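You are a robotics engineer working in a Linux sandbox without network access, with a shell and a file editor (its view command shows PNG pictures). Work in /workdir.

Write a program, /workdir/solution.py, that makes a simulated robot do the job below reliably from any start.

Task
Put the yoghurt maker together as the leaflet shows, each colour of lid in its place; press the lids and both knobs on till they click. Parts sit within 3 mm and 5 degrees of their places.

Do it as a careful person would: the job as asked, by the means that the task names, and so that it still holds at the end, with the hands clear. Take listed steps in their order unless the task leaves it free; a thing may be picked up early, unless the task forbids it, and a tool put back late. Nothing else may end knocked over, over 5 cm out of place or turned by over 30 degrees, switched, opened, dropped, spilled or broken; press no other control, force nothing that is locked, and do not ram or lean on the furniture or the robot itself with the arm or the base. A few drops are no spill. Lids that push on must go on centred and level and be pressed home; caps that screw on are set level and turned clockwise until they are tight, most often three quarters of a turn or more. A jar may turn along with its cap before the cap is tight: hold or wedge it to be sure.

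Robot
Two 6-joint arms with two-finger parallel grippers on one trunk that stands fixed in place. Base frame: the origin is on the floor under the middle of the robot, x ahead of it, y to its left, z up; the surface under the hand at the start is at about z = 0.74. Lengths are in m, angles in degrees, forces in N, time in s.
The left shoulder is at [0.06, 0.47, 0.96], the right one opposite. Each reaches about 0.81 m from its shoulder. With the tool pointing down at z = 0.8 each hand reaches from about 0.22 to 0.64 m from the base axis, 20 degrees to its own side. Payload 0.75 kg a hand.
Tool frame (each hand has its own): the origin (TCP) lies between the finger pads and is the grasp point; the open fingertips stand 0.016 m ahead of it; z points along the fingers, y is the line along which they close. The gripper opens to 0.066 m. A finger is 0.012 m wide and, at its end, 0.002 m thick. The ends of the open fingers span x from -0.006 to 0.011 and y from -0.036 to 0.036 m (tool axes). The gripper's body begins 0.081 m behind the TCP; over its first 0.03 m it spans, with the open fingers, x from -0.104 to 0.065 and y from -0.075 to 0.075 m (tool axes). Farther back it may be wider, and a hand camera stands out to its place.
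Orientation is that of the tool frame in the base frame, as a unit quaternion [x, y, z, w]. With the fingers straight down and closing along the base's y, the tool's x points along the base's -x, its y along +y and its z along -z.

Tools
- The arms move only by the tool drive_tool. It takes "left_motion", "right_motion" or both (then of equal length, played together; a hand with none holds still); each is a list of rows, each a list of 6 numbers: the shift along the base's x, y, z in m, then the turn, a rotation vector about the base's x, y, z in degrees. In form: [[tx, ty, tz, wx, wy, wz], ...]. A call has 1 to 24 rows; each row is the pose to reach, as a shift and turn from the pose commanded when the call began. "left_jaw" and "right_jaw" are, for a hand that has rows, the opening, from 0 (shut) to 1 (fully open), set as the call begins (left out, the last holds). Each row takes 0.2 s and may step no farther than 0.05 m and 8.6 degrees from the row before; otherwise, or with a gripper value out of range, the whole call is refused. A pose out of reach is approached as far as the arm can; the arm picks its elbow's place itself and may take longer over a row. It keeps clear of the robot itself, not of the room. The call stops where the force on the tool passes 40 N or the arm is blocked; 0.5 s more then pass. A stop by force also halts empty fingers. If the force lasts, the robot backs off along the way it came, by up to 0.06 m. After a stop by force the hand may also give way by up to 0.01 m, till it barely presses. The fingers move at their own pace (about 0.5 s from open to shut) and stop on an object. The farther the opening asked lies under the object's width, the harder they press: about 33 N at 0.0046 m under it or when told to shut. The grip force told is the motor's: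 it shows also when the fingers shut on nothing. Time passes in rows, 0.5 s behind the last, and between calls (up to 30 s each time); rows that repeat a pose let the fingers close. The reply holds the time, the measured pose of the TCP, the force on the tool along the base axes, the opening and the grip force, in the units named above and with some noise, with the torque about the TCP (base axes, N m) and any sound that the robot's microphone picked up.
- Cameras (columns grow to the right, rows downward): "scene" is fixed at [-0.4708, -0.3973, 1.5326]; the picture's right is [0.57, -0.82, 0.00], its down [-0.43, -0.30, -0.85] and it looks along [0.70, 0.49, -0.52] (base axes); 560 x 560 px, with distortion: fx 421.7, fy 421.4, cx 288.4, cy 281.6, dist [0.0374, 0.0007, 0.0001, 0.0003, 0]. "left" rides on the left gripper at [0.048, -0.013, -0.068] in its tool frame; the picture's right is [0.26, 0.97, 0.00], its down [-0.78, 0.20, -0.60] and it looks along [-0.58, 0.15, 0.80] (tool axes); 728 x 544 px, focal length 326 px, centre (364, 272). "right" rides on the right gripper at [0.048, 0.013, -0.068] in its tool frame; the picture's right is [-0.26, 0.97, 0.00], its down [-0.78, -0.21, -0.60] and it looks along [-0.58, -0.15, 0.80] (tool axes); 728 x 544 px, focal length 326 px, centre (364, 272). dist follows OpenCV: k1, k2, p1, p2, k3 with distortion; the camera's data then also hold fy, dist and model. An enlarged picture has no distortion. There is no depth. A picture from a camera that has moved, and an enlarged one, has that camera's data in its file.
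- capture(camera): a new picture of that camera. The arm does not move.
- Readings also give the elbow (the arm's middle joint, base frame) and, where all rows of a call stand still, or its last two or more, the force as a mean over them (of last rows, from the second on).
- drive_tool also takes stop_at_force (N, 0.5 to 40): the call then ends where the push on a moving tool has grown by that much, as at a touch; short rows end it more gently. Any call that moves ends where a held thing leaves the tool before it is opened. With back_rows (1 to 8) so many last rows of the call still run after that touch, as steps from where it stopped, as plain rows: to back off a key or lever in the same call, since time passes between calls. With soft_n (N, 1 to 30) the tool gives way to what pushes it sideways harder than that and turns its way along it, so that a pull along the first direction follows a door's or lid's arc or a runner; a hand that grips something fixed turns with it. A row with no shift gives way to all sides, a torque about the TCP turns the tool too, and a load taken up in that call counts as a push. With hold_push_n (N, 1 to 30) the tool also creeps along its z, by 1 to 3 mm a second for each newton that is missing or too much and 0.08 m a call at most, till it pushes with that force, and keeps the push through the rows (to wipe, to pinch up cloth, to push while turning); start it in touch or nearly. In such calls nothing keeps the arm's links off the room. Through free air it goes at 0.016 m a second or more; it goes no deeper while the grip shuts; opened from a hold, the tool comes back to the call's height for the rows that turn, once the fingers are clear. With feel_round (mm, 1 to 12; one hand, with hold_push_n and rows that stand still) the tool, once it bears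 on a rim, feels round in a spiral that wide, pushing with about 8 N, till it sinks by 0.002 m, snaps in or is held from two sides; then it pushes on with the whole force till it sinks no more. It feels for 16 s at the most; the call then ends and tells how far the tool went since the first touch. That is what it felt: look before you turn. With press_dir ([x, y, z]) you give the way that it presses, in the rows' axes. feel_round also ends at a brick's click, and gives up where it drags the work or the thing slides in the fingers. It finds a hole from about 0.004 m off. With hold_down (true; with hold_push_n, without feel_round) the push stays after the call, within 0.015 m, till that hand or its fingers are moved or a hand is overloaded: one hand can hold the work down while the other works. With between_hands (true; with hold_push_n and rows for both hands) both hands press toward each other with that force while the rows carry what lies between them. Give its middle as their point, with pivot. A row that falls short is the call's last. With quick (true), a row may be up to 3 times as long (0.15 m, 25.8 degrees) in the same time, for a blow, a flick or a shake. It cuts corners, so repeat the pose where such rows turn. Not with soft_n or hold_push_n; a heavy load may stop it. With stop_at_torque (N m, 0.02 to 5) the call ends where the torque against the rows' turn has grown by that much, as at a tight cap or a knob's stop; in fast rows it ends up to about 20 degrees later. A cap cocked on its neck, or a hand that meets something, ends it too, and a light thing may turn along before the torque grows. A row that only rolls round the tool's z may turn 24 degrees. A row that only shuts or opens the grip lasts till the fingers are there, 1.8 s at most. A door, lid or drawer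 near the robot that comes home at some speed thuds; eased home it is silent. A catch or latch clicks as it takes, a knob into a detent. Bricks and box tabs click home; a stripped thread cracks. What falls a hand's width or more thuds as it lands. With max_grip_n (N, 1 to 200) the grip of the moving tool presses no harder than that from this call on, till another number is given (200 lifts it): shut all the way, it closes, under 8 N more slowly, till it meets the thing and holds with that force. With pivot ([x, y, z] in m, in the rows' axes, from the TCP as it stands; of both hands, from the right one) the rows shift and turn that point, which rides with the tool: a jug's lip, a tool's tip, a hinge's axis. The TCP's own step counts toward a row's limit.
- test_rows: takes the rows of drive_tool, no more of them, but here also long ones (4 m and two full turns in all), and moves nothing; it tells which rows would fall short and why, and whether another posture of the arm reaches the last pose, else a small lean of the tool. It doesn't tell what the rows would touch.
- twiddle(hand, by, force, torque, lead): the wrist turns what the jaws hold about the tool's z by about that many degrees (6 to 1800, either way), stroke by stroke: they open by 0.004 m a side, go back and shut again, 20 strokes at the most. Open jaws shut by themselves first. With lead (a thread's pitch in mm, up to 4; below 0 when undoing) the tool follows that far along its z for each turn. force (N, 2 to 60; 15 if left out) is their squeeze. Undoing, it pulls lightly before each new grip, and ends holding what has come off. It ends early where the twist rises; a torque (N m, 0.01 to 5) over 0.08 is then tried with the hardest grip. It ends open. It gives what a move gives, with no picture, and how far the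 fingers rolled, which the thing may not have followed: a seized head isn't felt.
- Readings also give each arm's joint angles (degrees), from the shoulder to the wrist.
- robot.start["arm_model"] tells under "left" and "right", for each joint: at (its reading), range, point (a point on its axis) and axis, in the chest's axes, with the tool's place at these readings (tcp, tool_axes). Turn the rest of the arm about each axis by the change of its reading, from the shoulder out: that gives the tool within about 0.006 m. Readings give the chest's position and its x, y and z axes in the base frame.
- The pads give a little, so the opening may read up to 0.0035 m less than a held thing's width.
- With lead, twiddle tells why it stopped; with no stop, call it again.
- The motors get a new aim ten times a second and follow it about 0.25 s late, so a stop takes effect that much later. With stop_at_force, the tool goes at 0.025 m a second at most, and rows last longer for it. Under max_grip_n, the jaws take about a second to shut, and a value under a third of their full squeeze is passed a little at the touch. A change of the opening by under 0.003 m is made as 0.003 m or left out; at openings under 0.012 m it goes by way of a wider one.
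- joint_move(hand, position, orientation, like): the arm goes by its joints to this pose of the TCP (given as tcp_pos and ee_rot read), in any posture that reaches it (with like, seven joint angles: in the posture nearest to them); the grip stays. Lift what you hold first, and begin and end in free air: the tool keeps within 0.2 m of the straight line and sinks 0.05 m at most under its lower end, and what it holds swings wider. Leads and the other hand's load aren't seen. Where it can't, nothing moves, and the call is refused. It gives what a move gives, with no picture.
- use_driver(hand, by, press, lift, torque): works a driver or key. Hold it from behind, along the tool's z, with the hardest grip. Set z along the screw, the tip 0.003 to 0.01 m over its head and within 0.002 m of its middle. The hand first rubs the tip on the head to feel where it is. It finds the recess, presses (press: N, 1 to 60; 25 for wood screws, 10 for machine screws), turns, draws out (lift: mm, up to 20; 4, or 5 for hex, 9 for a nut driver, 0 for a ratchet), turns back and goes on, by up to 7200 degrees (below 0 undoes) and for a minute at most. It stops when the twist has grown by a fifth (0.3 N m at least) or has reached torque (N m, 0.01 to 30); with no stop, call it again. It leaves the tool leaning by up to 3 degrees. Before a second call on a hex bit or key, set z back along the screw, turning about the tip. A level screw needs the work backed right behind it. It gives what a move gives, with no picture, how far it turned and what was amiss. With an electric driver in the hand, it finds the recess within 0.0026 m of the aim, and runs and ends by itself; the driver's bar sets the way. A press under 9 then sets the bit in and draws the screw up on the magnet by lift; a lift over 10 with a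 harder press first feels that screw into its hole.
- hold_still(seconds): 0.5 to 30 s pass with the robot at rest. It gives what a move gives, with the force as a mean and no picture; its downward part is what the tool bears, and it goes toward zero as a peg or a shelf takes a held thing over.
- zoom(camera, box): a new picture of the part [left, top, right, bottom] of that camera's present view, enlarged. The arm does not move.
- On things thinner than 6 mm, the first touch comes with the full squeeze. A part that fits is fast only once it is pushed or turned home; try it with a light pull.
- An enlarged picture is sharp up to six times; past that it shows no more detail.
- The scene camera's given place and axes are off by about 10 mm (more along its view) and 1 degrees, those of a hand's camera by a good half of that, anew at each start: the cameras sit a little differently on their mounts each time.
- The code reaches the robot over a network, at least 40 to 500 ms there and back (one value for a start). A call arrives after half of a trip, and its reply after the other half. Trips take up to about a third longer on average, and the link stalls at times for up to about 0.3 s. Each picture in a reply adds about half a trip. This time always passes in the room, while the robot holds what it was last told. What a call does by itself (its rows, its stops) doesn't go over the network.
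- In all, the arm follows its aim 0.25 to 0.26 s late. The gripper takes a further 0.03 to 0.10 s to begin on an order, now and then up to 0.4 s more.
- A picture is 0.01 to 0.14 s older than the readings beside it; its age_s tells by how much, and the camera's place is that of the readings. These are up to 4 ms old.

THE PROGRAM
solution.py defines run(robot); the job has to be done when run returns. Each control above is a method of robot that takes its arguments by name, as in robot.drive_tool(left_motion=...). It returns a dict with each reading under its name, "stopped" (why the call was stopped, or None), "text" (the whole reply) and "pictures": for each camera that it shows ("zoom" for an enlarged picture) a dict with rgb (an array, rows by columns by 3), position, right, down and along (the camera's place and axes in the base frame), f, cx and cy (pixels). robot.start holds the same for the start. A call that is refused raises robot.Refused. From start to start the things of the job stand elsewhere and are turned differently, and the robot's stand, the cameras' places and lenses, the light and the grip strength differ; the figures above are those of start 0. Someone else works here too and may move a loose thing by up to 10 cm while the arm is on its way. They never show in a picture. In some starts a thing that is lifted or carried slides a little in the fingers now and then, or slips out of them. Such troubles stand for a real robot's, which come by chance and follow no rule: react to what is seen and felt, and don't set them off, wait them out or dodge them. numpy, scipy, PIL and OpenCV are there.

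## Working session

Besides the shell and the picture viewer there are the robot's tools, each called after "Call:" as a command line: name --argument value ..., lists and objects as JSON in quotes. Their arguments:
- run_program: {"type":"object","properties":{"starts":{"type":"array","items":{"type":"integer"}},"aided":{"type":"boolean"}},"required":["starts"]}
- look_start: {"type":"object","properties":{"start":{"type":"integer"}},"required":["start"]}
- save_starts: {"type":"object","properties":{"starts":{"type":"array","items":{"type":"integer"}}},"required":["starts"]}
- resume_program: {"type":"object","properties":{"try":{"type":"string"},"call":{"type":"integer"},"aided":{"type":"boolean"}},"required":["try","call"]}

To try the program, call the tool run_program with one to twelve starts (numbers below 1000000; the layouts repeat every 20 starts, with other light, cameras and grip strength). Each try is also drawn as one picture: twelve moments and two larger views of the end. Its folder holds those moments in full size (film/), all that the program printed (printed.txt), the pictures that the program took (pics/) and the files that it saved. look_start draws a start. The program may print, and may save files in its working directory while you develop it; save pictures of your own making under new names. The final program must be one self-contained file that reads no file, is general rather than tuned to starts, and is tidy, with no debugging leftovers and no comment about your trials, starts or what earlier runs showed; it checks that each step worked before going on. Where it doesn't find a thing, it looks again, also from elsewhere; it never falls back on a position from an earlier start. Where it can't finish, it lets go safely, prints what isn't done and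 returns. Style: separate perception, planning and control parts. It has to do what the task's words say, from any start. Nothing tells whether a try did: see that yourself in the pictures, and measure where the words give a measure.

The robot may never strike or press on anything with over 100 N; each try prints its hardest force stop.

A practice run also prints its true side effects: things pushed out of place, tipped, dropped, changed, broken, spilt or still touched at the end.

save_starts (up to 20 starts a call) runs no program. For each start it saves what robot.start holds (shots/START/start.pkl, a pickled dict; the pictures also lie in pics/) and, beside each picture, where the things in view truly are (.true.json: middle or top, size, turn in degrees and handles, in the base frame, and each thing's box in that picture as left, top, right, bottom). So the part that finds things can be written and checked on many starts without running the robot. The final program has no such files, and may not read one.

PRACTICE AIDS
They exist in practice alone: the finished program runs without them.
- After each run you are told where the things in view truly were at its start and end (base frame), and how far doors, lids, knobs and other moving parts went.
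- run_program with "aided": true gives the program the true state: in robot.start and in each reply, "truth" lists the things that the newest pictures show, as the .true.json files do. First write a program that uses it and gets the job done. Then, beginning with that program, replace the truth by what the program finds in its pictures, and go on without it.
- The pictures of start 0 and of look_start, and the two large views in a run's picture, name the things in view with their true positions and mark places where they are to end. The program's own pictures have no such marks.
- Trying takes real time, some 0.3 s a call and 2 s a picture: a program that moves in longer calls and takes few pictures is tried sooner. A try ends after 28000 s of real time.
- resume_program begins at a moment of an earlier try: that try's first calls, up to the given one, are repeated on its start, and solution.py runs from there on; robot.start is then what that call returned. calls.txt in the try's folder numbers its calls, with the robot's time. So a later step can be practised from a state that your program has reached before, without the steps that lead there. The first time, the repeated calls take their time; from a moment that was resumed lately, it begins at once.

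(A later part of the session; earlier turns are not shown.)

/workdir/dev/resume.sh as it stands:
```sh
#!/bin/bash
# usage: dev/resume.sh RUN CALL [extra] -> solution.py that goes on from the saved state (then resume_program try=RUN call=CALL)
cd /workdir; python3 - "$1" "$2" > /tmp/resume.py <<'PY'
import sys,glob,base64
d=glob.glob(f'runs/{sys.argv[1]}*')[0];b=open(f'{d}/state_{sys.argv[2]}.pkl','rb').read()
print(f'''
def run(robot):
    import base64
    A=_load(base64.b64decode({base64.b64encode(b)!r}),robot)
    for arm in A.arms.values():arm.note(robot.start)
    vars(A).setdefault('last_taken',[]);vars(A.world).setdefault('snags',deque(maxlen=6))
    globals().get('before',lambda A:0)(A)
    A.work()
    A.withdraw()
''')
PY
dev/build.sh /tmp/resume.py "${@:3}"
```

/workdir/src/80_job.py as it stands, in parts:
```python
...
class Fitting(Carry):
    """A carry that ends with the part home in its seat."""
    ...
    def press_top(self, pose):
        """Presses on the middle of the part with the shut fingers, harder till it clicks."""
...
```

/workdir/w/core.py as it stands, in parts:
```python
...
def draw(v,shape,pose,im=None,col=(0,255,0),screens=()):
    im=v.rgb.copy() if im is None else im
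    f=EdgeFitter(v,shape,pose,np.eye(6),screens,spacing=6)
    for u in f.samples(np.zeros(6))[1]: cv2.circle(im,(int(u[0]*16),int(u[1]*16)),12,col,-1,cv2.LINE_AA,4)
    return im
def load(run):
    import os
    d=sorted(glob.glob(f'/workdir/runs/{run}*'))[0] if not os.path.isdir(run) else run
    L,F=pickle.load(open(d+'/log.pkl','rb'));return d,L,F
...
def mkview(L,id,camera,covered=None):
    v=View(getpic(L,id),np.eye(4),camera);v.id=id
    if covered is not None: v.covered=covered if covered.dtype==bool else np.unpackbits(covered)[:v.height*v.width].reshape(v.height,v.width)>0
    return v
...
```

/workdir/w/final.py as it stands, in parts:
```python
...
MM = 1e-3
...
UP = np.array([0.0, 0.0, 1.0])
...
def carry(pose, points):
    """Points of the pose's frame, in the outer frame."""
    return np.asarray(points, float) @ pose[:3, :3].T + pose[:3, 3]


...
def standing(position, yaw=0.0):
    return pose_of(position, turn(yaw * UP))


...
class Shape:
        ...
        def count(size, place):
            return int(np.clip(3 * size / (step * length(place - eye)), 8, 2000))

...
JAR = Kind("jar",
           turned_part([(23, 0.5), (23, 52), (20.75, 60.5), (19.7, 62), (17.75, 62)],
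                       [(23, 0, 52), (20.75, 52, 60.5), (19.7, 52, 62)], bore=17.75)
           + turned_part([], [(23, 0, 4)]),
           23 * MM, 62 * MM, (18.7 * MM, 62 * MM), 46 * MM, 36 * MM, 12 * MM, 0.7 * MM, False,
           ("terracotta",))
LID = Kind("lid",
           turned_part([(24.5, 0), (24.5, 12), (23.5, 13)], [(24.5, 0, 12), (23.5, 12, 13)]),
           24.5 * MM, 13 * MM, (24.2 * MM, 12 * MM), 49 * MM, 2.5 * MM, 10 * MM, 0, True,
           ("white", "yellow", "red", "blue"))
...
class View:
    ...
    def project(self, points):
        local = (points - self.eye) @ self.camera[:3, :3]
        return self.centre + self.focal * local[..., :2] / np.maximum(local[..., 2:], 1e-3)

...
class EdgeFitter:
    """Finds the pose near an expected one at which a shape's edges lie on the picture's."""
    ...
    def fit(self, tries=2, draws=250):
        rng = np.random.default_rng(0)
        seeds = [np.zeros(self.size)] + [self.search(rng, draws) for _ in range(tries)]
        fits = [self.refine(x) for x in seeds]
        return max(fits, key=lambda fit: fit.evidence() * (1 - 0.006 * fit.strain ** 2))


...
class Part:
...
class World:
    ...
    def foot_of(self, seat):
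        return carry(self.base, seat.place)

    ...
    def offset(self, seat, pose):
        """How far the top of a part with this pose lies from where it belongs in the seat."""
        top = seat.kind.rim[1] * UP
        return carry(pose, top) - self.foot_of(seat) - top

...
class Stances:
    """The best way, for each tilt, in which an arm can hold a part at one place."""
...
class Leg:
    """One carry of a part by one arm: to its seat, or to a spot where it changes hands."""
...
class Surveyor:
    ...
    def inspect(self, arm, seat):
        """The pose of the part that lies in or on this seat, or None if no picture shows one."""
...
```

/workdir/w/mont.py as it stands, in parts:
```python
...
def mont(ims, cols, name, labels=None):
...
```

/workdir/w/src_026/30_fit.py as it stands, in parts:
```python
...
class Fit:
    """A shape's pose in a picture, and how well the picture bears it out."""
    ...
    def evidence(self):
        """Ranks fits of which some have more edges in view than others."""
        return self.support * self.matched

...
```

```bash
cd /workdir && cat src/33_find_parts.py
```

```text
# ---------------------------------------------------------------------------
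# Perception: the loose parts and the bare table.
# ---------------------------------------------------------------------------


@dataclass(eq=False)
class Part:
    kind: Kind
    pose: np.ndarray
    colour: str

    @property
    def foot(self):
        return self.pose[:3, 3]

    def is_like(self, other):
        return ((self.kind, self.colour) == (other.kind, other.colour)
                and length(flat(self.foot - other.foot)) < 5 * MM)


def tint_at(view, points):
    return np.median(tint_of(view.look_up(view.lab, view.project(points))), axis=0)


def nearest_colour(tint, colours):
    def distance(colour):
        return min(length(tint - shade) for shade in np.linspace(TINTS[colour], GLARE[colour], 5))

    return min(colours, key=distance)


def colour_of(view, kind, pose, screens=()):
    """Which of its kind's colours the part at this pose shows; None if it shows none of them."""
    def shown_by(circles):
        points = carry(pose, np.vstack([r * kind.radius * CIRCLE + z * kind.height * UP
                                        for r, z in circles]))
        seen = view.shows(view.project(points))
        for shape, place in [(kind.shape, pose), *screens]:
            back = inverse(place)
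            seen &= ~shape.hides(carry(back, view.eye), carry(back, points), -0.5 * MM)
        if seen.sum() < 6:
            return None
        return nearest_colour(tint_at(view, points[seen]), [*kind.colours, *TINTS])

    if kind is DOME:
        return kind.colours[0]
    top, mouth, wall = ([(0.3, 1), (0.6, 1)], [(0.81, 1), (0.77, 0.9), (0.77, 0.8)],
                        [(1, 0.3), (1, 0.6)])
    # A jar's glaze looks grey wherever it is seen at a slant, so either of two faces will do.
    faces = [top] if kind is not JAR else [mouth, wall] if is_upright(pose) else [wall]
    return next((colour for colour in map(shown_by, faces) if colour in kind.colours), None)


def read_plan(views, leaflet):
    """The colour of the lid for each socket, as most pictures of the leaflet show it, or None."""
    patches = np.array([lid + 8.2 * MM * CIRCLE for lid in PLAN_LIDS])    # clear of the knob
    twists = freedom(carry(leaflet, PLAN_CENTRE), leaflet[:3, 3], [2 * MM, 2 * MM, 0],
                     [0, 0, 1 * DEG], leaflet[:3, :3])
    readings = Counter()
    for view in views:
        if view.shows(view.project(carry(leaflet, patches))).all():
            fit = EdgeFitter(view, PLAN, leaflet, twists, spacing=3).fit(1)
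            if fit.good(0.4, 40):
                paper = tint_at(view, carry(fit.pose, PLAN_CENTRE + 45 * MM * CIRCLE))
                inks = [tint_at(view, carry(fit.pose, patch)) - paper for patch in patches]
                readings[tuple(nearest_colour(TINTS["white"] + ink / PRINT_STRENGTH, LID.colours)
                               for ink in inks)] += 1
    dbg('plan',dict(readings))
    return next((colours for colours, count in readings.items()
                 if count > max(1, readings.total() / 2)), None)


def fit_standing(view, kind, foot, doubt, screens=(), tries=1):
    """Fit of a part that stands upright within about `doubt` of this foot."""
    twists = freedom(foot, foot, [doubt, doubt, 3.5 * MM])
    return EdgeFitter(view, kind.shape, standing(foot), twists, screens, spacing=4).fit(tries, 120)


def fit_lying(view, kind, expected, doubt, screens):
    """Fit of a part that lies on its side within about `doubt` of this pose."""
    twists = freedom(carry(expected, kind.height / 2 * UP), expected[:3, 3],
                     [3.5 * MM, doubt, doubt], [7 * DEG, 5 * DEG, 0], expected[:3, :3])
    return EdgeFitter(view, kind.shape, expected, twists, screens, spacing=4).fit(2)


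def either_way(kind, pose):
    """The pose of a lying part, and that of one in its place with the ends exchanged."""
    return pose, pose @ pose_of(kind.height * UP, turn([np.pi, 0, 0]))


def fit_loose(view, part, screens):
    """Fit of a loose part about where it was last seen."""
    if is_upright(part.pose):
        return fit_standing(view, part.kind, part.foot, 3 * MM, screens, tries=2)
    return max((fit_lying(view, part.kind, way, 4 * MM, screens)
                for way in either_way(part.kind, part.pose)), key=Fit.evidence)


def fit_held(view, kind, held, doubt):
    """Fit of a part that lies in the fingers about as expected; `doubt` widens the search."""
    expected = view.tool @ held
    twists = freedom(carry(view.tool, PINCH), expected[:3, 3],
                     [2.5 * MM * doubt, 0.7 * MM, 2.5 * MM * doubt],
                     [1 * DEG, 4 * DEG * doubt, 0], view.tool[:3, :3])
    return EdgeFitter(view, kind.shape, expected, twists).fit(2 * doubt)


def fit_seated(view, kind, home, screens):
    """Fit of a part that may sit a little high, askew or off the middle of its seat."""
    twists = freedom(home, home, [1.5 * MM, 1.5 * MM, 2 * MM], [2 * DEG, 2 * DEG, 0])
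    return EdgeFitter(view, kind.shape, standing(home), twists, screens, spacing=3).fit(2)


def fit_in_play(view, kind, home, screens):
    """Fit of a part that is known to be in its seat, within the play that it has there."""
    twists = freedom(home, home, [kind.play, kind.play, 0.3 * MM])
    return EdgeFitter(view, kind.shape, standing(home), twists, screens, spacing=3).fit(1)


def fit_perched(view, kind, home, screens):
    """Fit of a part that stands on the mouth of its seat."""
    mouth = home + 0.8 * kind.lead * UP
    twists = freedom(mouth, mouth, [3 * MM, 3 * MM, 2 * MM], [4 * DEG, 4 * DEG, 0])
    return EdgeFitter(view, kind.shape, standing(mouth), twists, screens, spacing=3).fit(4)


def sighting(view, kind, foot):
    """The fit and colour of the part that a picture shows near this foot, or None."""
    if not view.shows(view.project(foot + kind.height * UP), border=20):
        return None
    fit = fit_standing(view, kind, foot, 2.5 * MM)
    return (fit, colour_of(view, kind, fit.pose)) if fit.good(0.4, 20) else None


def part_from(kind, sightings):
    """How well the sightings bear out a part, and the part."""
    colours = [colour for _, colour in sightings]
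    colour = max(colours, key=colours.count, default=None)
    fits = [fit for fit, seen in sightings if seen == colour]
    if colour is None or sum(fit.matched for fit in fits) < 42:
        return 0, None
    weights = [np.linalg.inv(4 * fit.spread[:3, :3] + MM ** 2 * np.eye(3)) for fit in fits]
    foot = np.linalg.solve(sum(weights), sum(w @ f.pose[:3, 3] for w, f in zip(weights, fits)))
    return max(map(Fit.worth, fits)), Part(kind, standing(foot), colour)


def find_parts(views, wanted, is_free, doubted, least):
    """The parts standing in the pictures with at least this worth. `wanted` lists the kind and
    colour of each that is sought, `is_free` tells whether a point of the table may hold one, and
    a find that is like a `doubted` part is worth less."""
    places = []
    for kind in dict.fromkeys(kind for kind, _ in wanted):
        count = sum(sought is kind for sought, _ in wanted) + 4
        feet = [foot for foot in ring_centres(views, kind.rim, TRAY - 2 * MM, 30) if is_free(foot)]
        places += [(kind, foot) for foot in feet[:count]]
    by_view = [[sighting(view, *place) for place in places] for view in views]
    candidates = [part_from(kind, list(filter(None, sightings)))
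                  for (kind, _), sightings in zip(places, zip(*by_view))]
    candidates = [(worth - 0.12 * sum(map(part.is_like, doubted)), part)
                  for worth, part in candidates if part]
    wanted, parts = list(wanted), []
    for worth, part in sorted(candidates, key=lambda candidate: -candidate[0]):
        if worth > least and (part.kind, part.colour) in wanted and all(
                length(flat(part.foot - other.foot)) > 0.8 * (part.kind.radius + other.kind.radius)
                for other in parts):
            dbg('part',part.kind.name,part.colour,part.foot/MM,worth)
            wanted.remove((part.kind, part.colour))
            parts.append(part)
    return parts


def find_fallen(views, kind, is_free, screens):
    """The parts of this kind that lie on their sides, the surest first."""
    found = []
    bars = [bar for bar in bar_middles(views, kind, TRAY - 2 * MM, 20) if is_free(bar[0])]
    for middle, heading in bars[:7]:
        seeing = [view for view in views if view.shows(view.project(middle), border=10)]
        seeing = sorted(seeing, key=lambda view: length(view.eye - middle))[:6]
        pose = lying(middle - kind.height / 2 * level(heading), heading)
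        ways = [[fit_lying(view, kind, way, 4 * MM, screens) for view in seeing]
                for way in either_way(kind, pose)]
        dbg('bar',middle/MM,heading/DEG,[[(round(f.support,2),f.matched) for f in w] for w in ways])
        fits = max(ways, key=lambda fits: sum(map(Fit.evidence, fits)))
        fits = [fit for view, fit in zip(seeing, fits)
                if fit.worth() > 0.6 and colour_of(view, kind, fit.pose, screens)]
        if fits:
            found.append(max(fits, key=Fit.worth))
    return [Part(kind, fit.pose, kind.colours[0]) for fit in sorted(found, key=Fit.worth)[::-1]]


def bare_spots(views, feet, radius=0.033):
    """Points of the table between the things at `feet` that show nothing but the table."""
    def planes():
        return (Overhead(view, TABLE) for view in views)

    grid = Overhead.GRID
    samples = np.vstack([tint_of(plane.lab[plane.seen][::200]) for plane in planes()])
    vivid = samples[np.linalg.norm(samples - TINTS["white"], axis=1) > 0.2]
    table = np.median(vivid, axis=0)
    bare = np.any([plane.seen & (np.linalg.norm(tint_of(plane.lab) - table, axis=2) < 0.12)
                   for plane in planes()], axis=0)
    room = cv2.distanceTransform(bare.astype(np.uint8), cv2.DIST_L2, 5) * Overhead.CELL
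    outline = cv2.convexHull(np.array([foot[:2] for foot in feet], np.float32))
    return [np.r_[point, TABLE] for point in grid[::10, ::10][room[::10, ::10] > radius]
            if cv2.pointPolygonTest(outline, point.tolist(), True) > -0.04]
```

```bash
cd /workdir && grep -h 'heard' runs/0*/log.txt | sed 's/.*heard: //' | sed "s/'.*//" | sort | uniq -c; grep -n 'snap snap\|snapsnap\|snap, snap' runs/0*/log.txt | cut -c1-150; cat > w/snaps.py <<'E'
import pickle,glob,sys,numpy as np
for f in sorted(glob.glob('runs/0*/log.pkl')):
    if int(f[5:8])<int(sys.argv[1]): continue
    try: L,F=pickle.load(open(f,'rb'))
    except Exception as e: print(f,e); continue
    T=None
    for x in L:
        t=x['r'].get('truth')
        if t is None: continue
        t=t if isinstance(t,list) else t['things']
        for th in t:
            if 'lid' in th['name'] and th['centre'][2]>.82: x.setdefault('lids',[]).append(th['centre'])
    n=sum(str(x['r'].get('heard','')).count('snap') for x in L)
    last={}
    for x in L[-40:]:
        for c in x.get('lids',[]): last[(round(c[0]*40),round(c[1]*40))]=c[2]
    print(f[5:-8],n,sorted(set(last.values())),end=' | ')
E
python w/snaps.py 18
```

```text
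    538 snap
      3 thud
018_start1 9 [0.828] | 018_start11 9 [0.828] | 018_start12 9 [0.828] | 018_start5 9 [0.828] | 018_start6 9 [0.828] | 018_start7 9 [0.828] | 018_start8 9 [0.828] | 018_start9 9 [0.828] | 019_start13 1 [] | 019_start14 9 [0.828] | 019_start15 9 [0.828] | 019_start16 9 [0.828] | 019_start17 9 [0.828] | 019_start18 9 [0.828] | 019_start19 9 [0.828] | 020_start13 8 [0.828] | 021_start20 9 [0.828] | 021_start21 9 [0.828] | 021_start22 9 [0.828] | 021_start23 9 [0.828] | 021_start33 9 [0.828] | 021_start35 9 [0.828] | 021_start36 9 [0.828] | 021_start37 9 [0.828] | 022_start24 9 [0.828] | 022_start25 9 [0.828] | 022_start26 9 [0.828] | 022_start27 9 [0.828] | 022_start28 9 [0.828] | 022_start29 9 [0.828] | 022_start30 9 [0.828] | 022_start31 9 [0.828] | 023_start1 0 [] | 023_start10 0 [] | 023_start12 0 [] | 023_start15 0 [] | 023_start4 0 [] | 023_start7 0 [] | 024_start16 0 [] | 024_start18 0 [] | 024_start2 0 [] | 024_start4 0 [] | 024_start9 0 [] | 025_start32 9 [0.828] | 025_start34 9 [0.828] | 025_start38 9 [0.828] | 025_start39 9 [0.828] | 025_start41 9 [0.828] | 025_start44 9 [0.828] | 025_start55 1 [] | 025_start56 9 [0.828] | 030_start110 9 [0.828] | 030_start15 9 [0.828] | 030_start16 9 [0.828] | 030_start25 9 [0.828] | 030_start30 9 [0.828] | 030_start31 9 [0.828] | 030_start38 9 [0.828] | 030_start39 9 [0.828, 0.829] | 031_start110 9 [0.828] | 031_start24 9 [0.828] | 031_start25 9 [0.828] | 031_start29 9 [0.828] | 031_start35 9 [0.828, 0.83] | 031_start38 9 [0.828] | 031_start39 9 [0.828] | 031_start50 9 [0.828] | 
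```

```bash
cd /workdir && cat > exp/again.py <<'E'

def before(A):
    world=A.world; arm=A.surveyor.arms[1]; seat=world.lids[2]
    st=Stances(arm.model,world,LID,world.foot_of(seat)); k=6
    leg=Leg(0,arm.model,Part(LID,standing(world.foot_of(seat)),seat.colour),k,st.poses[k],st.poses[k])
    job=Fitting(A.surveyor,arm,leg,seat)
    def show(tag):
        r=A.surveyor.robot.capture(camera='right') if hasattr(A.surveyor.robot,'capture') else None
        T=r['truth'];T=T if isinstance(T,list) else T['things']
        print(tag,[(t['name'],t['centre'],t.get('tilt')) for t in T if np.hypot(t['centre'][0]-.426,t['centre'][1]-.084)<.01],arm.sounds)
    for f in (20,25,30,35):
        arm.sounds=''; pose=A.surveyor.inspect(arm,seat); print(world.offset(seat,pose)/MM); show('before')
        Fitting.TOP_PUSHES=(f,); job.press_top(pose); show(f)
    A.work=lambda:0
E
dev/resume.sh 031_start35 493 exp/again.py
cat > w/f277.py <<'E'
from core import *
d,L,F=load('031_start29')
ims=[];lab=[]
for n in (277,322):
    fs=[f for f in F if f['id'] and f['id'][0]==n][:2]
    for f in fs:
        v=mkview(L,f['id'],f['camera']); v.covered=np.zeros((v.height,v.width),bool)
        ft=Fit.__new__(Fit); vars(ft).update(f['fit'])
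        ims.append(draw(v,JAR.shape,ft.pose)); lab.append(f"{n} sup {ft.support:.2f} n {ft.matched} ev {ft.evidence():.1f}")
mont(ims,2,'w/a.png',lab)
print(lab)
E
rm -f w/a.png; python w/f277.py; sed -n '/^class Fit/,/^class EdgeF/p' src/30_fit.py
```

```text
2458 solution.py
['277 sup 0.51 n 123 ev 63.0', '277 sup 0.70 n 118 ev 82.9', '322 sup 0.79 n 206 ev 163.2', '322 sup 0.67 n 116 ev 78.2']
class Fit:
    """A shape's pose in a picture, and how well the picture bears it out."""

    pose: np.ndarray
    support: float          # share of the edge points in view that lie on an edge
    matched: int            # their number
    strain: float           # distance from the expected pose, in standard deviations
    spread: np.ndarray      # covariance of the shift of the shape's foot and of its turn

    def good(self, support=0.5, matched=25):
        return self.support >= support and self.matched >= matched

    def worth(self):
        """The support, lessened where it rests on few points."""
        return self.support * self.matched / (self.matched + 5)

    def evidence(self):
        """Ranks fits of which some have more edges in view than others."""
        return self.support * self.matched

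    def refuted(self):
        """Whether much of the shape ought to be in view, and is not there."""
        return self.support < 0.25 and self.matched > 250 * self.support


def freedom(pivot, origin, shifts=(0, 0, 0), turns=(0, 0, 0), axes=np.eye(3)):
    """Twists about the origin, one standard deviation each, for shifts along the axes and
    turns about the axes through the pivot."""
    columns = [np.r_[size * axis, 0, 0, 0] for size, axis in zip(shifts, axes.T) if size]
    columns += [size * np.r_[np.cross(axis, origin - pivot), axis]
                for size, axis in zip(turns, axes.T) if size]
    return np.array(columns).T


class EdgeFitter:
```

View /workdir/w/a.png

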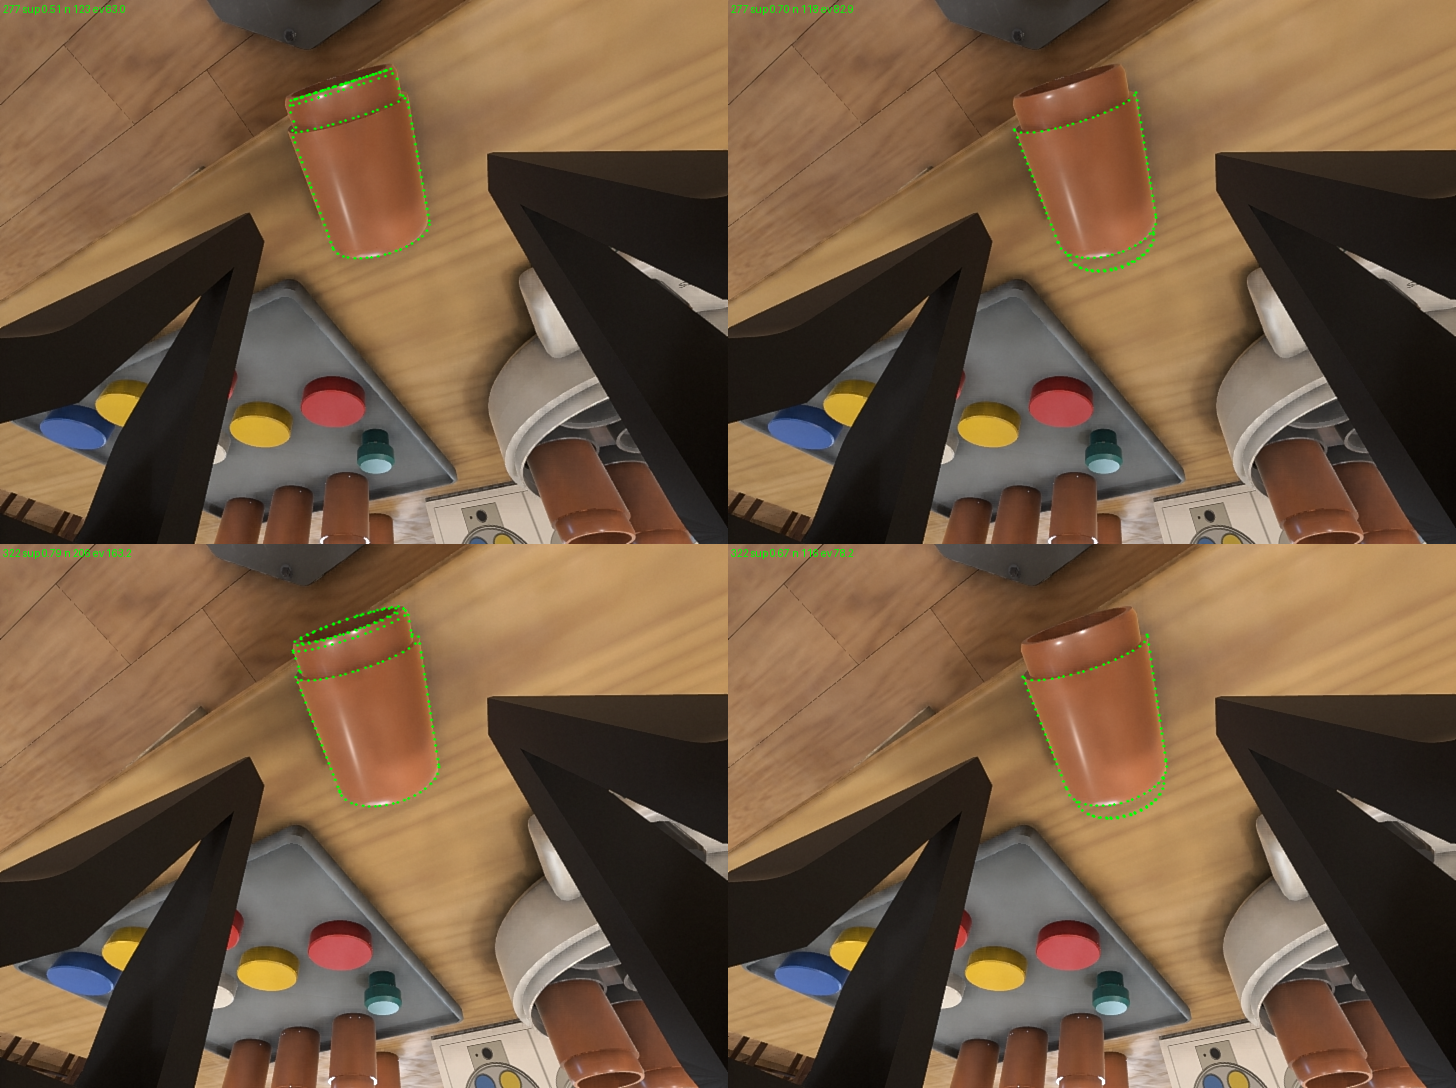

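Call:
resume_program --try "031_start35" --call 493 --aided true

```text
start 35: the program ran to its end; ended at 817 s after 36 calls; force stops 0; side effects: none; picture: runs/032_start35/film.png
truly, at the start (base frame, m): yoghurt maker middle [0.405, 0.018, 0.768], turned -89.0 degrees; stoneware jar middle [0.49, -0.29, 0.777], turned 180.0 degrees; stoneware jar middle [0.49, -0.36, 0.777], turned 180.0 degrees; stoneware jar middle [0.42, -0.29, 0.777], turned 180.0 degrees; stoneware jar middle [0.42, -0.36, 0.777], turned 180.0 degrees; stoneware jar middle [0.49, -0.22, 0.777], turned 180.0 degrees; stoneware jar middle [0.42, -0.22, 0.777], turned 180.0 degrees; stoneware jar middle [0.635, -0.365, 0.771], turned -179.0 degrees; yoghurt maker dome middle [0.362, 0.25, 0.775], turned 86.0 degrees; jar lid middle [0.35, -0.29, 0.752], turned 180.0 degrees; jar lid middle [0.28, -0.22, 0.752], turned 180.0 degrees; jar lid middle [0.35, -0.36, 0.752], turned 180.0 degrees; jar lid middle [0.28, -0.29, 0.752], turned 180.0 degrees; jar lid middle [0.35, -0.15, 0.752], turned 180.0 degrees; jar lid middle [0.35, -0.22, 0.752], turned 180.0 degrees; jar lid middle [0.28, -0.36, 0.752], turned 180.0 degrees
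truly, at the end (base frame, m): yoghurt maker middle [0.405, 0.019, 0.768], turned -89.0 degrees; stoneware jar middle [0.425, 0.084, 0.801], turned -117.0 degrees; stoneware jar middle [0.37, 0.05, 0.801], turned -147.0 degrees; stoneware jar middle [0.428, -0.046, 0.801], turned -171.0 degrees; stoneware jar middle [0.371, -0.015, 0.801], turned -177.0 degrees; stoneware jar middle [0.482, 0.053, 0.801], turned -112.0 degrees; stoneware jar middle [0.427, 0.019, 0.801], turned 174.0 degrees; stoneware jar middle [0.484, -0.012, 0.801], turned -142.0 degrees; yoghurt maker dome middle [0.362, 0.25, 0.775], turned 86.0 degrees; jar lid middle [0.427, 0.019, 0.828], turned -173.0 degrees; jar lid middle [0.425, 0.084, 0.83], turned 139.0 degrees; jar lid middle [0.484, -0.012, 0.828], turned 160.0 degrees; jar lid middle [0.28, -0.29, 0.752], turned 180.0 degrees; jar lid middle [0.428, -0.046, 0.828], turned -179.0 degrees; jar lid middle [0.482, 0.053, 0.828], turned 150.0 degrees; jar lid middle [0.371, -0.015, 0.828], turned -163.0 degrees
[-0.02116946  0.86255911  0.76912976]
before [('stoneware jar', [0.426, 0.085, 0.801], 0), ('jar lid', [0.426, 0.084, 0.83], 0)] 
20 [('stoneware jar', [0.426, 0.085, 0.801], 0), ('jar lid', [0.426, 0.084, 0.83], 0)] 
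[0.05249626 0.95329329 0.72985583]
before [('stoneware jar', [0.426, 0.085, 0.801], 0), ('jar lid', [0.426, 0.084, 0.83], 0)] 
25 [('stoneware jar', [0.426, 0.085, 0.801], 0), ('jar lid', [0.425, 0.084, 0.83], 0)] 
[-0.02702047  0.70234495  1.22218143]
before [('stoneware jar', [0.426, 0.085, 0.801], 0), ('jar lid', [0.425, 0.084, 0.83], 0)] 
30 [('stoneware jar', [0.425, 0.084, 0.801], 0), ('jar lid', [0.425, 0.084, 0.83], 0)] 
[-0.12764072  0.71083862  0.49751447]
before [('stoneware jar', [0.425, 0.084, 0.801], 0), ('jar lid', [0.425, 0.084, 0.83], 0)] 
35 [('stoneware jar', [0.425, 0.084, 0.801], 0), ('jar lid', [0.425, 0.084, 0.83], 0)]
```

```bash
cd /workdir && cp w/final.py solution.py
cat > w/flips.py <<'E'
from core import *
import re
ims=[];lab=[]
for f in sorted(glob.glob('runs/0*/log.txt')):
    if int(f[5:8])<20: continue
    txt=open(f).read().split('\n'); calls=[]; turn_=False
    for l in txt:
        if '=====' in l: turn_='TURN' in l
        if ' sighted ' in l and turn_: calls.append(int(l[1:5]))
    if not calls: continue
    d,L,F=load(f[:-8])
    for n in calls:
        fs=[x for x in F if x['id'] and x['id'][0]==n]
        cov=fs[0]['covered']; fs=[x for x in fs if len(x['twists'].T)==5][:2]
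        if len(fs)<2: continue
        v=mkview(L,fs[0]['id'],fs[0]['camera'],cov)
        out=[]
        for tries in (2,5):
            r=[EdgeFitter(v,JAR.shape,x['expected'],x['twists'],(),spacing=4).fit(tries) for x in fs]
            out.append(' '.join(f"{q.support:.2f}/{q.matched:3d}/{q.strain:.1f} ev{q.evidence():4.0f}" for q in r)+f" ratio {r[1].evidence()/max(r[0].evidence(),1):.2f}")
        print(f[5:-8],n,' || '.join(out))
        best=max(r,key=Fit.evidence); v.covered=np.zeros_like(v.covered)
        u=v.project(carry(best.pose,31*MM*UP)).astype(int); im=np.pad(draw(v,JAR.shape,best.pose),((140,140),(140,140),(0,0)))
        ims.append(im[u[1]:u[1]+280,u[0]:u[0]+280]); lab.append(f[5:-8]+f' {n}')
mont(ims,7,'w/a.png',lab)
E
rm -f w/a.png; python w/flips.py; sed -n '/^class EdgeF/,$p' src/30_fit.py | sed -n '/def fit/,$p'
```

```text
020_start13 26 0.83/135/0.8 ev 112 0.49/117/1.4 ev  58 ratio 0.51 || 0.83/135/0.8 ev 112 0.49/117/1.4 ev  58 ratio 0.51
020_start13 44 0.75/148/0.3 ev 111 0.62/ 74/2.0 ev  46 ratio 0.41 || 0.76/150/0.3 ev 114 0.62/ 74/2.0 ev  46 ratio 0.40
023_start1 241 0.68/172/1.0 ev 117 0.63/ 74/1.6 ev  46 ratio 0.40 || 0.68/172/1.0 ev 117 0.64/ 74/1.5 ev  47 ratio 0.40
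023_start1 421 0.68/154/0.6 ev 105 0.61/ 80/1.8 ev  48 ratio 0.46 || 0.68/154/0.6 ev 105 0.61/ 81/1.8 ev  50 ratio 0.47
023_start1 522 0.69/153/0.3 ev 105 0.62/ 81/1.6 ev  50 ratio 0.48 || 0.69/153/0.3 ev 105 0.63/ 82/1.6 ev  52 ratio 0.49
023_start1 784 0.85/248/0.5 ev 210 0.87/105/2.6 ev  91 ratio 0.43 || 0.85/248/0.5 ev 210 0.87/105/2.6 ev  91 ratio 0.43
023_start10 131 0.83/249/0.7 ev 207 0.80/105/2.4 ev  84 ratio 0.40 || 0.83/249/0.7 ev 207 0.80/106/2.3 ev  85 ratio 0.41
023_start10 270 0.84/255/0.9 ev 215 0.68/ 82/2.0 ev  56 ratio 0.26 || 0.84/255/0.9 ev 215 0.68/ 82/2.0 ev  56 ratio 0.26
023_start10 442 0.79/232/0.5 ev 182 0.78/100/2.4 ev  78 ratio 0.42 || 0.79/232/0.5 ev 182 0.78/100/2.4 ev  78 ratio 0.43
023_start12 161 0.72/157/0.9 ev 113 0.64/ 81/1.8 ev  52 ratio 0.46 || 0.72/157/0.9 ev 113 0.66/ 84/1.8 ev  56 ratio 0.49
023_start12 298 0.84/227/0.6 ev 192 0.83/102/2.4 ev  85 ratio 0.44 || 0.85/229/0.6 ev 195 0.83/102/2.4 ev  85 ratio 0.43
023_start12 340 0.83/225/0.4 ev 188 0.72/ 82/1.8 ev  59 ratio 0.31 || 0.84/226/0.4 ev 189 0.73/ 83/1.8 ev  60 ratio 0.32
023_start12 572 0.86/235/0.4 ev 202 0.83/100/2.4 ev  83 ratio 0.41 || 0.86/235/0.4 ev 202 0.83/100/2.4 ev  83 ratio 0.41
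023_start15 232 0.83/235/0.4 ev 194 0.83/100/2.4 ev  83 ratio 0.43 || 0.83/235/0.4 ev 194 0.83/100/2.4 ev  83 ratio 0.43
023_start15 435 0.86/241/0.6 ev 208 0.85/104/2.6 ev  89 ratio 0.43 || 0.86/241/0.6 ev 208 0.86/104/2.6 ev  89 ratio 0.43
023_start15 699 0.73/176/0.4 ev 129 0.60/ 81/1.9 ev  49 ratio 0.38 || 0.74/177/0.4 ev 131 0.60/ 81/1.9 ev  49 ratio 0.37
023_start15 791 0.75/181/0.7 ev 136 0.61/ 83/2.1 ev  50 ratio 0.37 || 0.76/182/0.7 ev 137 0.61/ 83/2.1 ev  50 ratio 0.37
023_start4 134 0.86/248/0.3 ev 213 0.85/105/2.2 ev  90 ratio 0.42 || 0.86/248/0.3 ev 213 0.85/105/2.2 ev  90 ratio 0.42
023_start4 258 0.76/185/0.8 ev 141 0.54/ 74/2.0 ev  40 ratio 0.28 || 0.76/185/0.8 ev 141 0.54/ 74/2.0 ev  40 ratio 0.28
023_start4 472 0.86/245/0.6 ev 211 0.84/102/2.6 ev  86 ratio 0.41 || 0.86/245/0.6 ev 211 0.84/102/2.6 ev  86 ratio 0.41
023_start4 498 0.25/ 60/4.8 ev  15 0.43/ 64/2.6 ev  27 ratio 1.79 || 0.30/ 72/4.7 ev  22 0.43/ 66/2.6 ev  29 ratio 1.31
023_start4 556 0.21/ 55/3.6 ev  12 0.32/ 55/2.8 ev  17 ratio 1.49 || 0.24/ 68/2.6 ev  16 0.32/ 56/2.8 ev  18 ratio 1.10
023_start4 614 0.26/ 78/5.7 ev  20 0.41/ 61/4.1 ev  25 ratio 1.24 || 0.26/ 78/5.7 ev  20 0.41/ 61/4.1 ev  25 ratio 1.24
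023_start4 819 0.25/ 66/4.8 ev  17 0.36/ 56/3.4 ev  20 ratio 1.20 || 0.25/ 76/5.0 ev  19 0.36/ 59/3.6 ev  21 ratio 1.12
023_start4 876 0.41/ 63/4.5 ev  26 0.21/ 61/2.3 ev  13 ratio 0.49 || 0.41/ 63/4.5 ev  26 0.27/ 76/1.9 ev  20 ratio 0.78
023_start7 153 0.86/263/0.2 ev 227 0.84/110/2.3 ev  92 ratio 0.41 || 0.86/263/0.2 ev 227 0.84/110/2.3 ev  92 ratio 0.41
023_start7 315 0.87/259/0.3 ev 224 0.83/109/2.5 ev  91 ratio 0.40 || 0.87/259/0.3 ev 224 0.83/109/2.5 ev  91 ratio 0.40
023_start7 539 0.85/253/0.4 ev 215 0.78/103/2.5 ev  80 ratio 0.37 || 0.85/253/0.4 ev 215 0.79/104/2.5 ev  83 ratio 0.38
024_start16 103 0.72/180/0.9 ev 129 0.54/ 92/0.5 ev  50 ratio 0.39 || 0.72/180/0.9 ev 129 0.54/ 92/0.5 ev  50 ratio 0.39
024_start16 122 0.83/202/1.6 ev 169 0.63/ 85/2.5 ev  54 ratio 0.32 || 0.83/202/1.6 ev 169 0.63/ 85/2.5 ev  54 ratio 0.32
024_start16 211 0.87/271/0.5 ev 235 0.88/113/2.6 ev 100 ratio 0.43 || 0.87/271/0.5 ev 235 0.88/113/2.6 ev 100 ratio 0.43
024_start16 386 0.83/242/0.4 ev 201 0.82/103/2.4 ev  85 ratio 0.42 || 0.83/242/0.4 ev 201 0.85/106/2.4 ev  90 ratio 0.45
024_start16 536 0.80/221/0.6 ev 177 0.67/104/1.7 ev  70 ratio 0.39 || 0.80/221/0.6 ev 177 0.67/104/1.7 ev  70 ratio 0.39
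024_start16 554 0.84/235/3.0 ev 197 0.80/102/3.5 ev  82 ratio 0.42 || 0.85/237/3.0 ev 201 0.80/102/3.5 ev  82 ratio 0.41
024_start18 249 0.66/150/1.2 ev  98 0.57/ 84/2.4 ev  48 ratio 0.49 || 0.66/152/1.2 ev 101 0.57/ 84/2.4 ev  48 ratio 0.48
024_start18 397 0.78/170/0.5 ev 132 0.50/ 71/2.3 ev  36 ratio 0.27 || 0.78/171/0.5 ev 134 0.50/ 71/2.3 ev  36 ratio 0.27
024_start18 557 0.83/226/0.5 ev 187 0.82/ 99/2.3 ev  81 ratio 0.43 || 0.83/226/0.5 ev 187 0.85/102/2.4 ev  87 ratio 0.46
024_start18 598 0.86/237/0.4 ev 204 0.84/ 99/2.4 ev  83 ratio 0.41 || 0.86/237/0.4 ev 204 0.84/ 99/2.4 ev  83 ratio 0.41
024_start2 143 0.75/185/0.9 ev 138 0.59/ 82/2.0 ev  48 ratio 0.35 || 0.75/185/0.9 ev 138 0.59/ 82/2.0 ev  48 ratio 0.35
024_start2 265 0.80/195/0.6 ev 156 0.56/ 79/1.6 ev  44 ratio 0.28 || 0.80/195/0.6 ev 156 0.58/ 82/1.6 ev  47 ratio 0.30
024_start2 452 0.86/254/0.3 ev 219 0.82/107/2.2 ev  87 ratio 0.40 || 0.86/254/0.3 ev 219 0.82/108/2.2 ev  89 ratio 0.41
024_start4 125 0.86/244/1.3 ev 209 0.83/100/3.1 ev  83 ratio 0.40 || 0.86/244/1.3 ev 209 0.83/100/3.1 ev  83 ratio 0.40
024_start9 271 0.81/235/0.4 ev 190 0.78/ 95/2.4 ev  74 ratio 0.39 || 0.81/236/0.4 ev 191 0.78/ 95/2.4 ev  74 ratio 0.39
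025_start32 360 0.76/146/0.7 ev 111 0.54/147/0.9 ev  79 ratio 0.72 || 0.77/147/0.7 ev 113 0.54/148/0.9 ev  81 ratio 0.72
025_start32 381 0.79/201/0.1 ev 158 0.62/ 89/1.9 ev  55 ratio 0.35 || 0.79/201/0.1 ev 158 0.64/ 92/1.8 ev  59 ratio 0.38
031_start29 277 0.51/123/1.5 ev  63 0.70/118/2.3 ev  83 ratio 1.31 || 0.51/123/1.5 ev  63 0.70/118/2.3 ev  83 ratio 1.31
031_start29 322 0.79/206/0.4 ev 163 0.67/116/2.2 ev  78 ratio 0.48 || 0.79/206/0.4 ev 163 0.67/116/2.2 ev  78 ratio 0.48
031_start29 337 0.86/242/0.6 ev 208 0.78/100/1.9 ev  78 ratio 0.37 || 0.86/242/0.6 ev 208 0.78/100/1.9 ev  78 ratio 0.37
031_start38 169 0.75/188/0.6 ev 141 0.54/ 91/0.7 ev  49 ratio 0.35 || 0.75/188/0.6 ev 141 0.54/ 91/0.7 ev  49 ratio 0.35
031_start38 191 0.74/176/0.3 ev 130 0.49/ 75/2.2 ev  37 ratio 0.28 || 0.74/177/0.3 ev 132 0.49/ 75/2.2 ev  37 ratio 0.28
    def fit(self, tries=2, draws=250):
        rng = np.random.default_rng(0)
        seeds = [np.zeros(self.size)] + [self.search(rng, draws) for _ in range(tries)]
        fits = [self.refine(x) for x in seeds]
        return max(fits, key=lambda fit: fit.evidence() * (1 - 0.006 * fit.strain ** 2))
```

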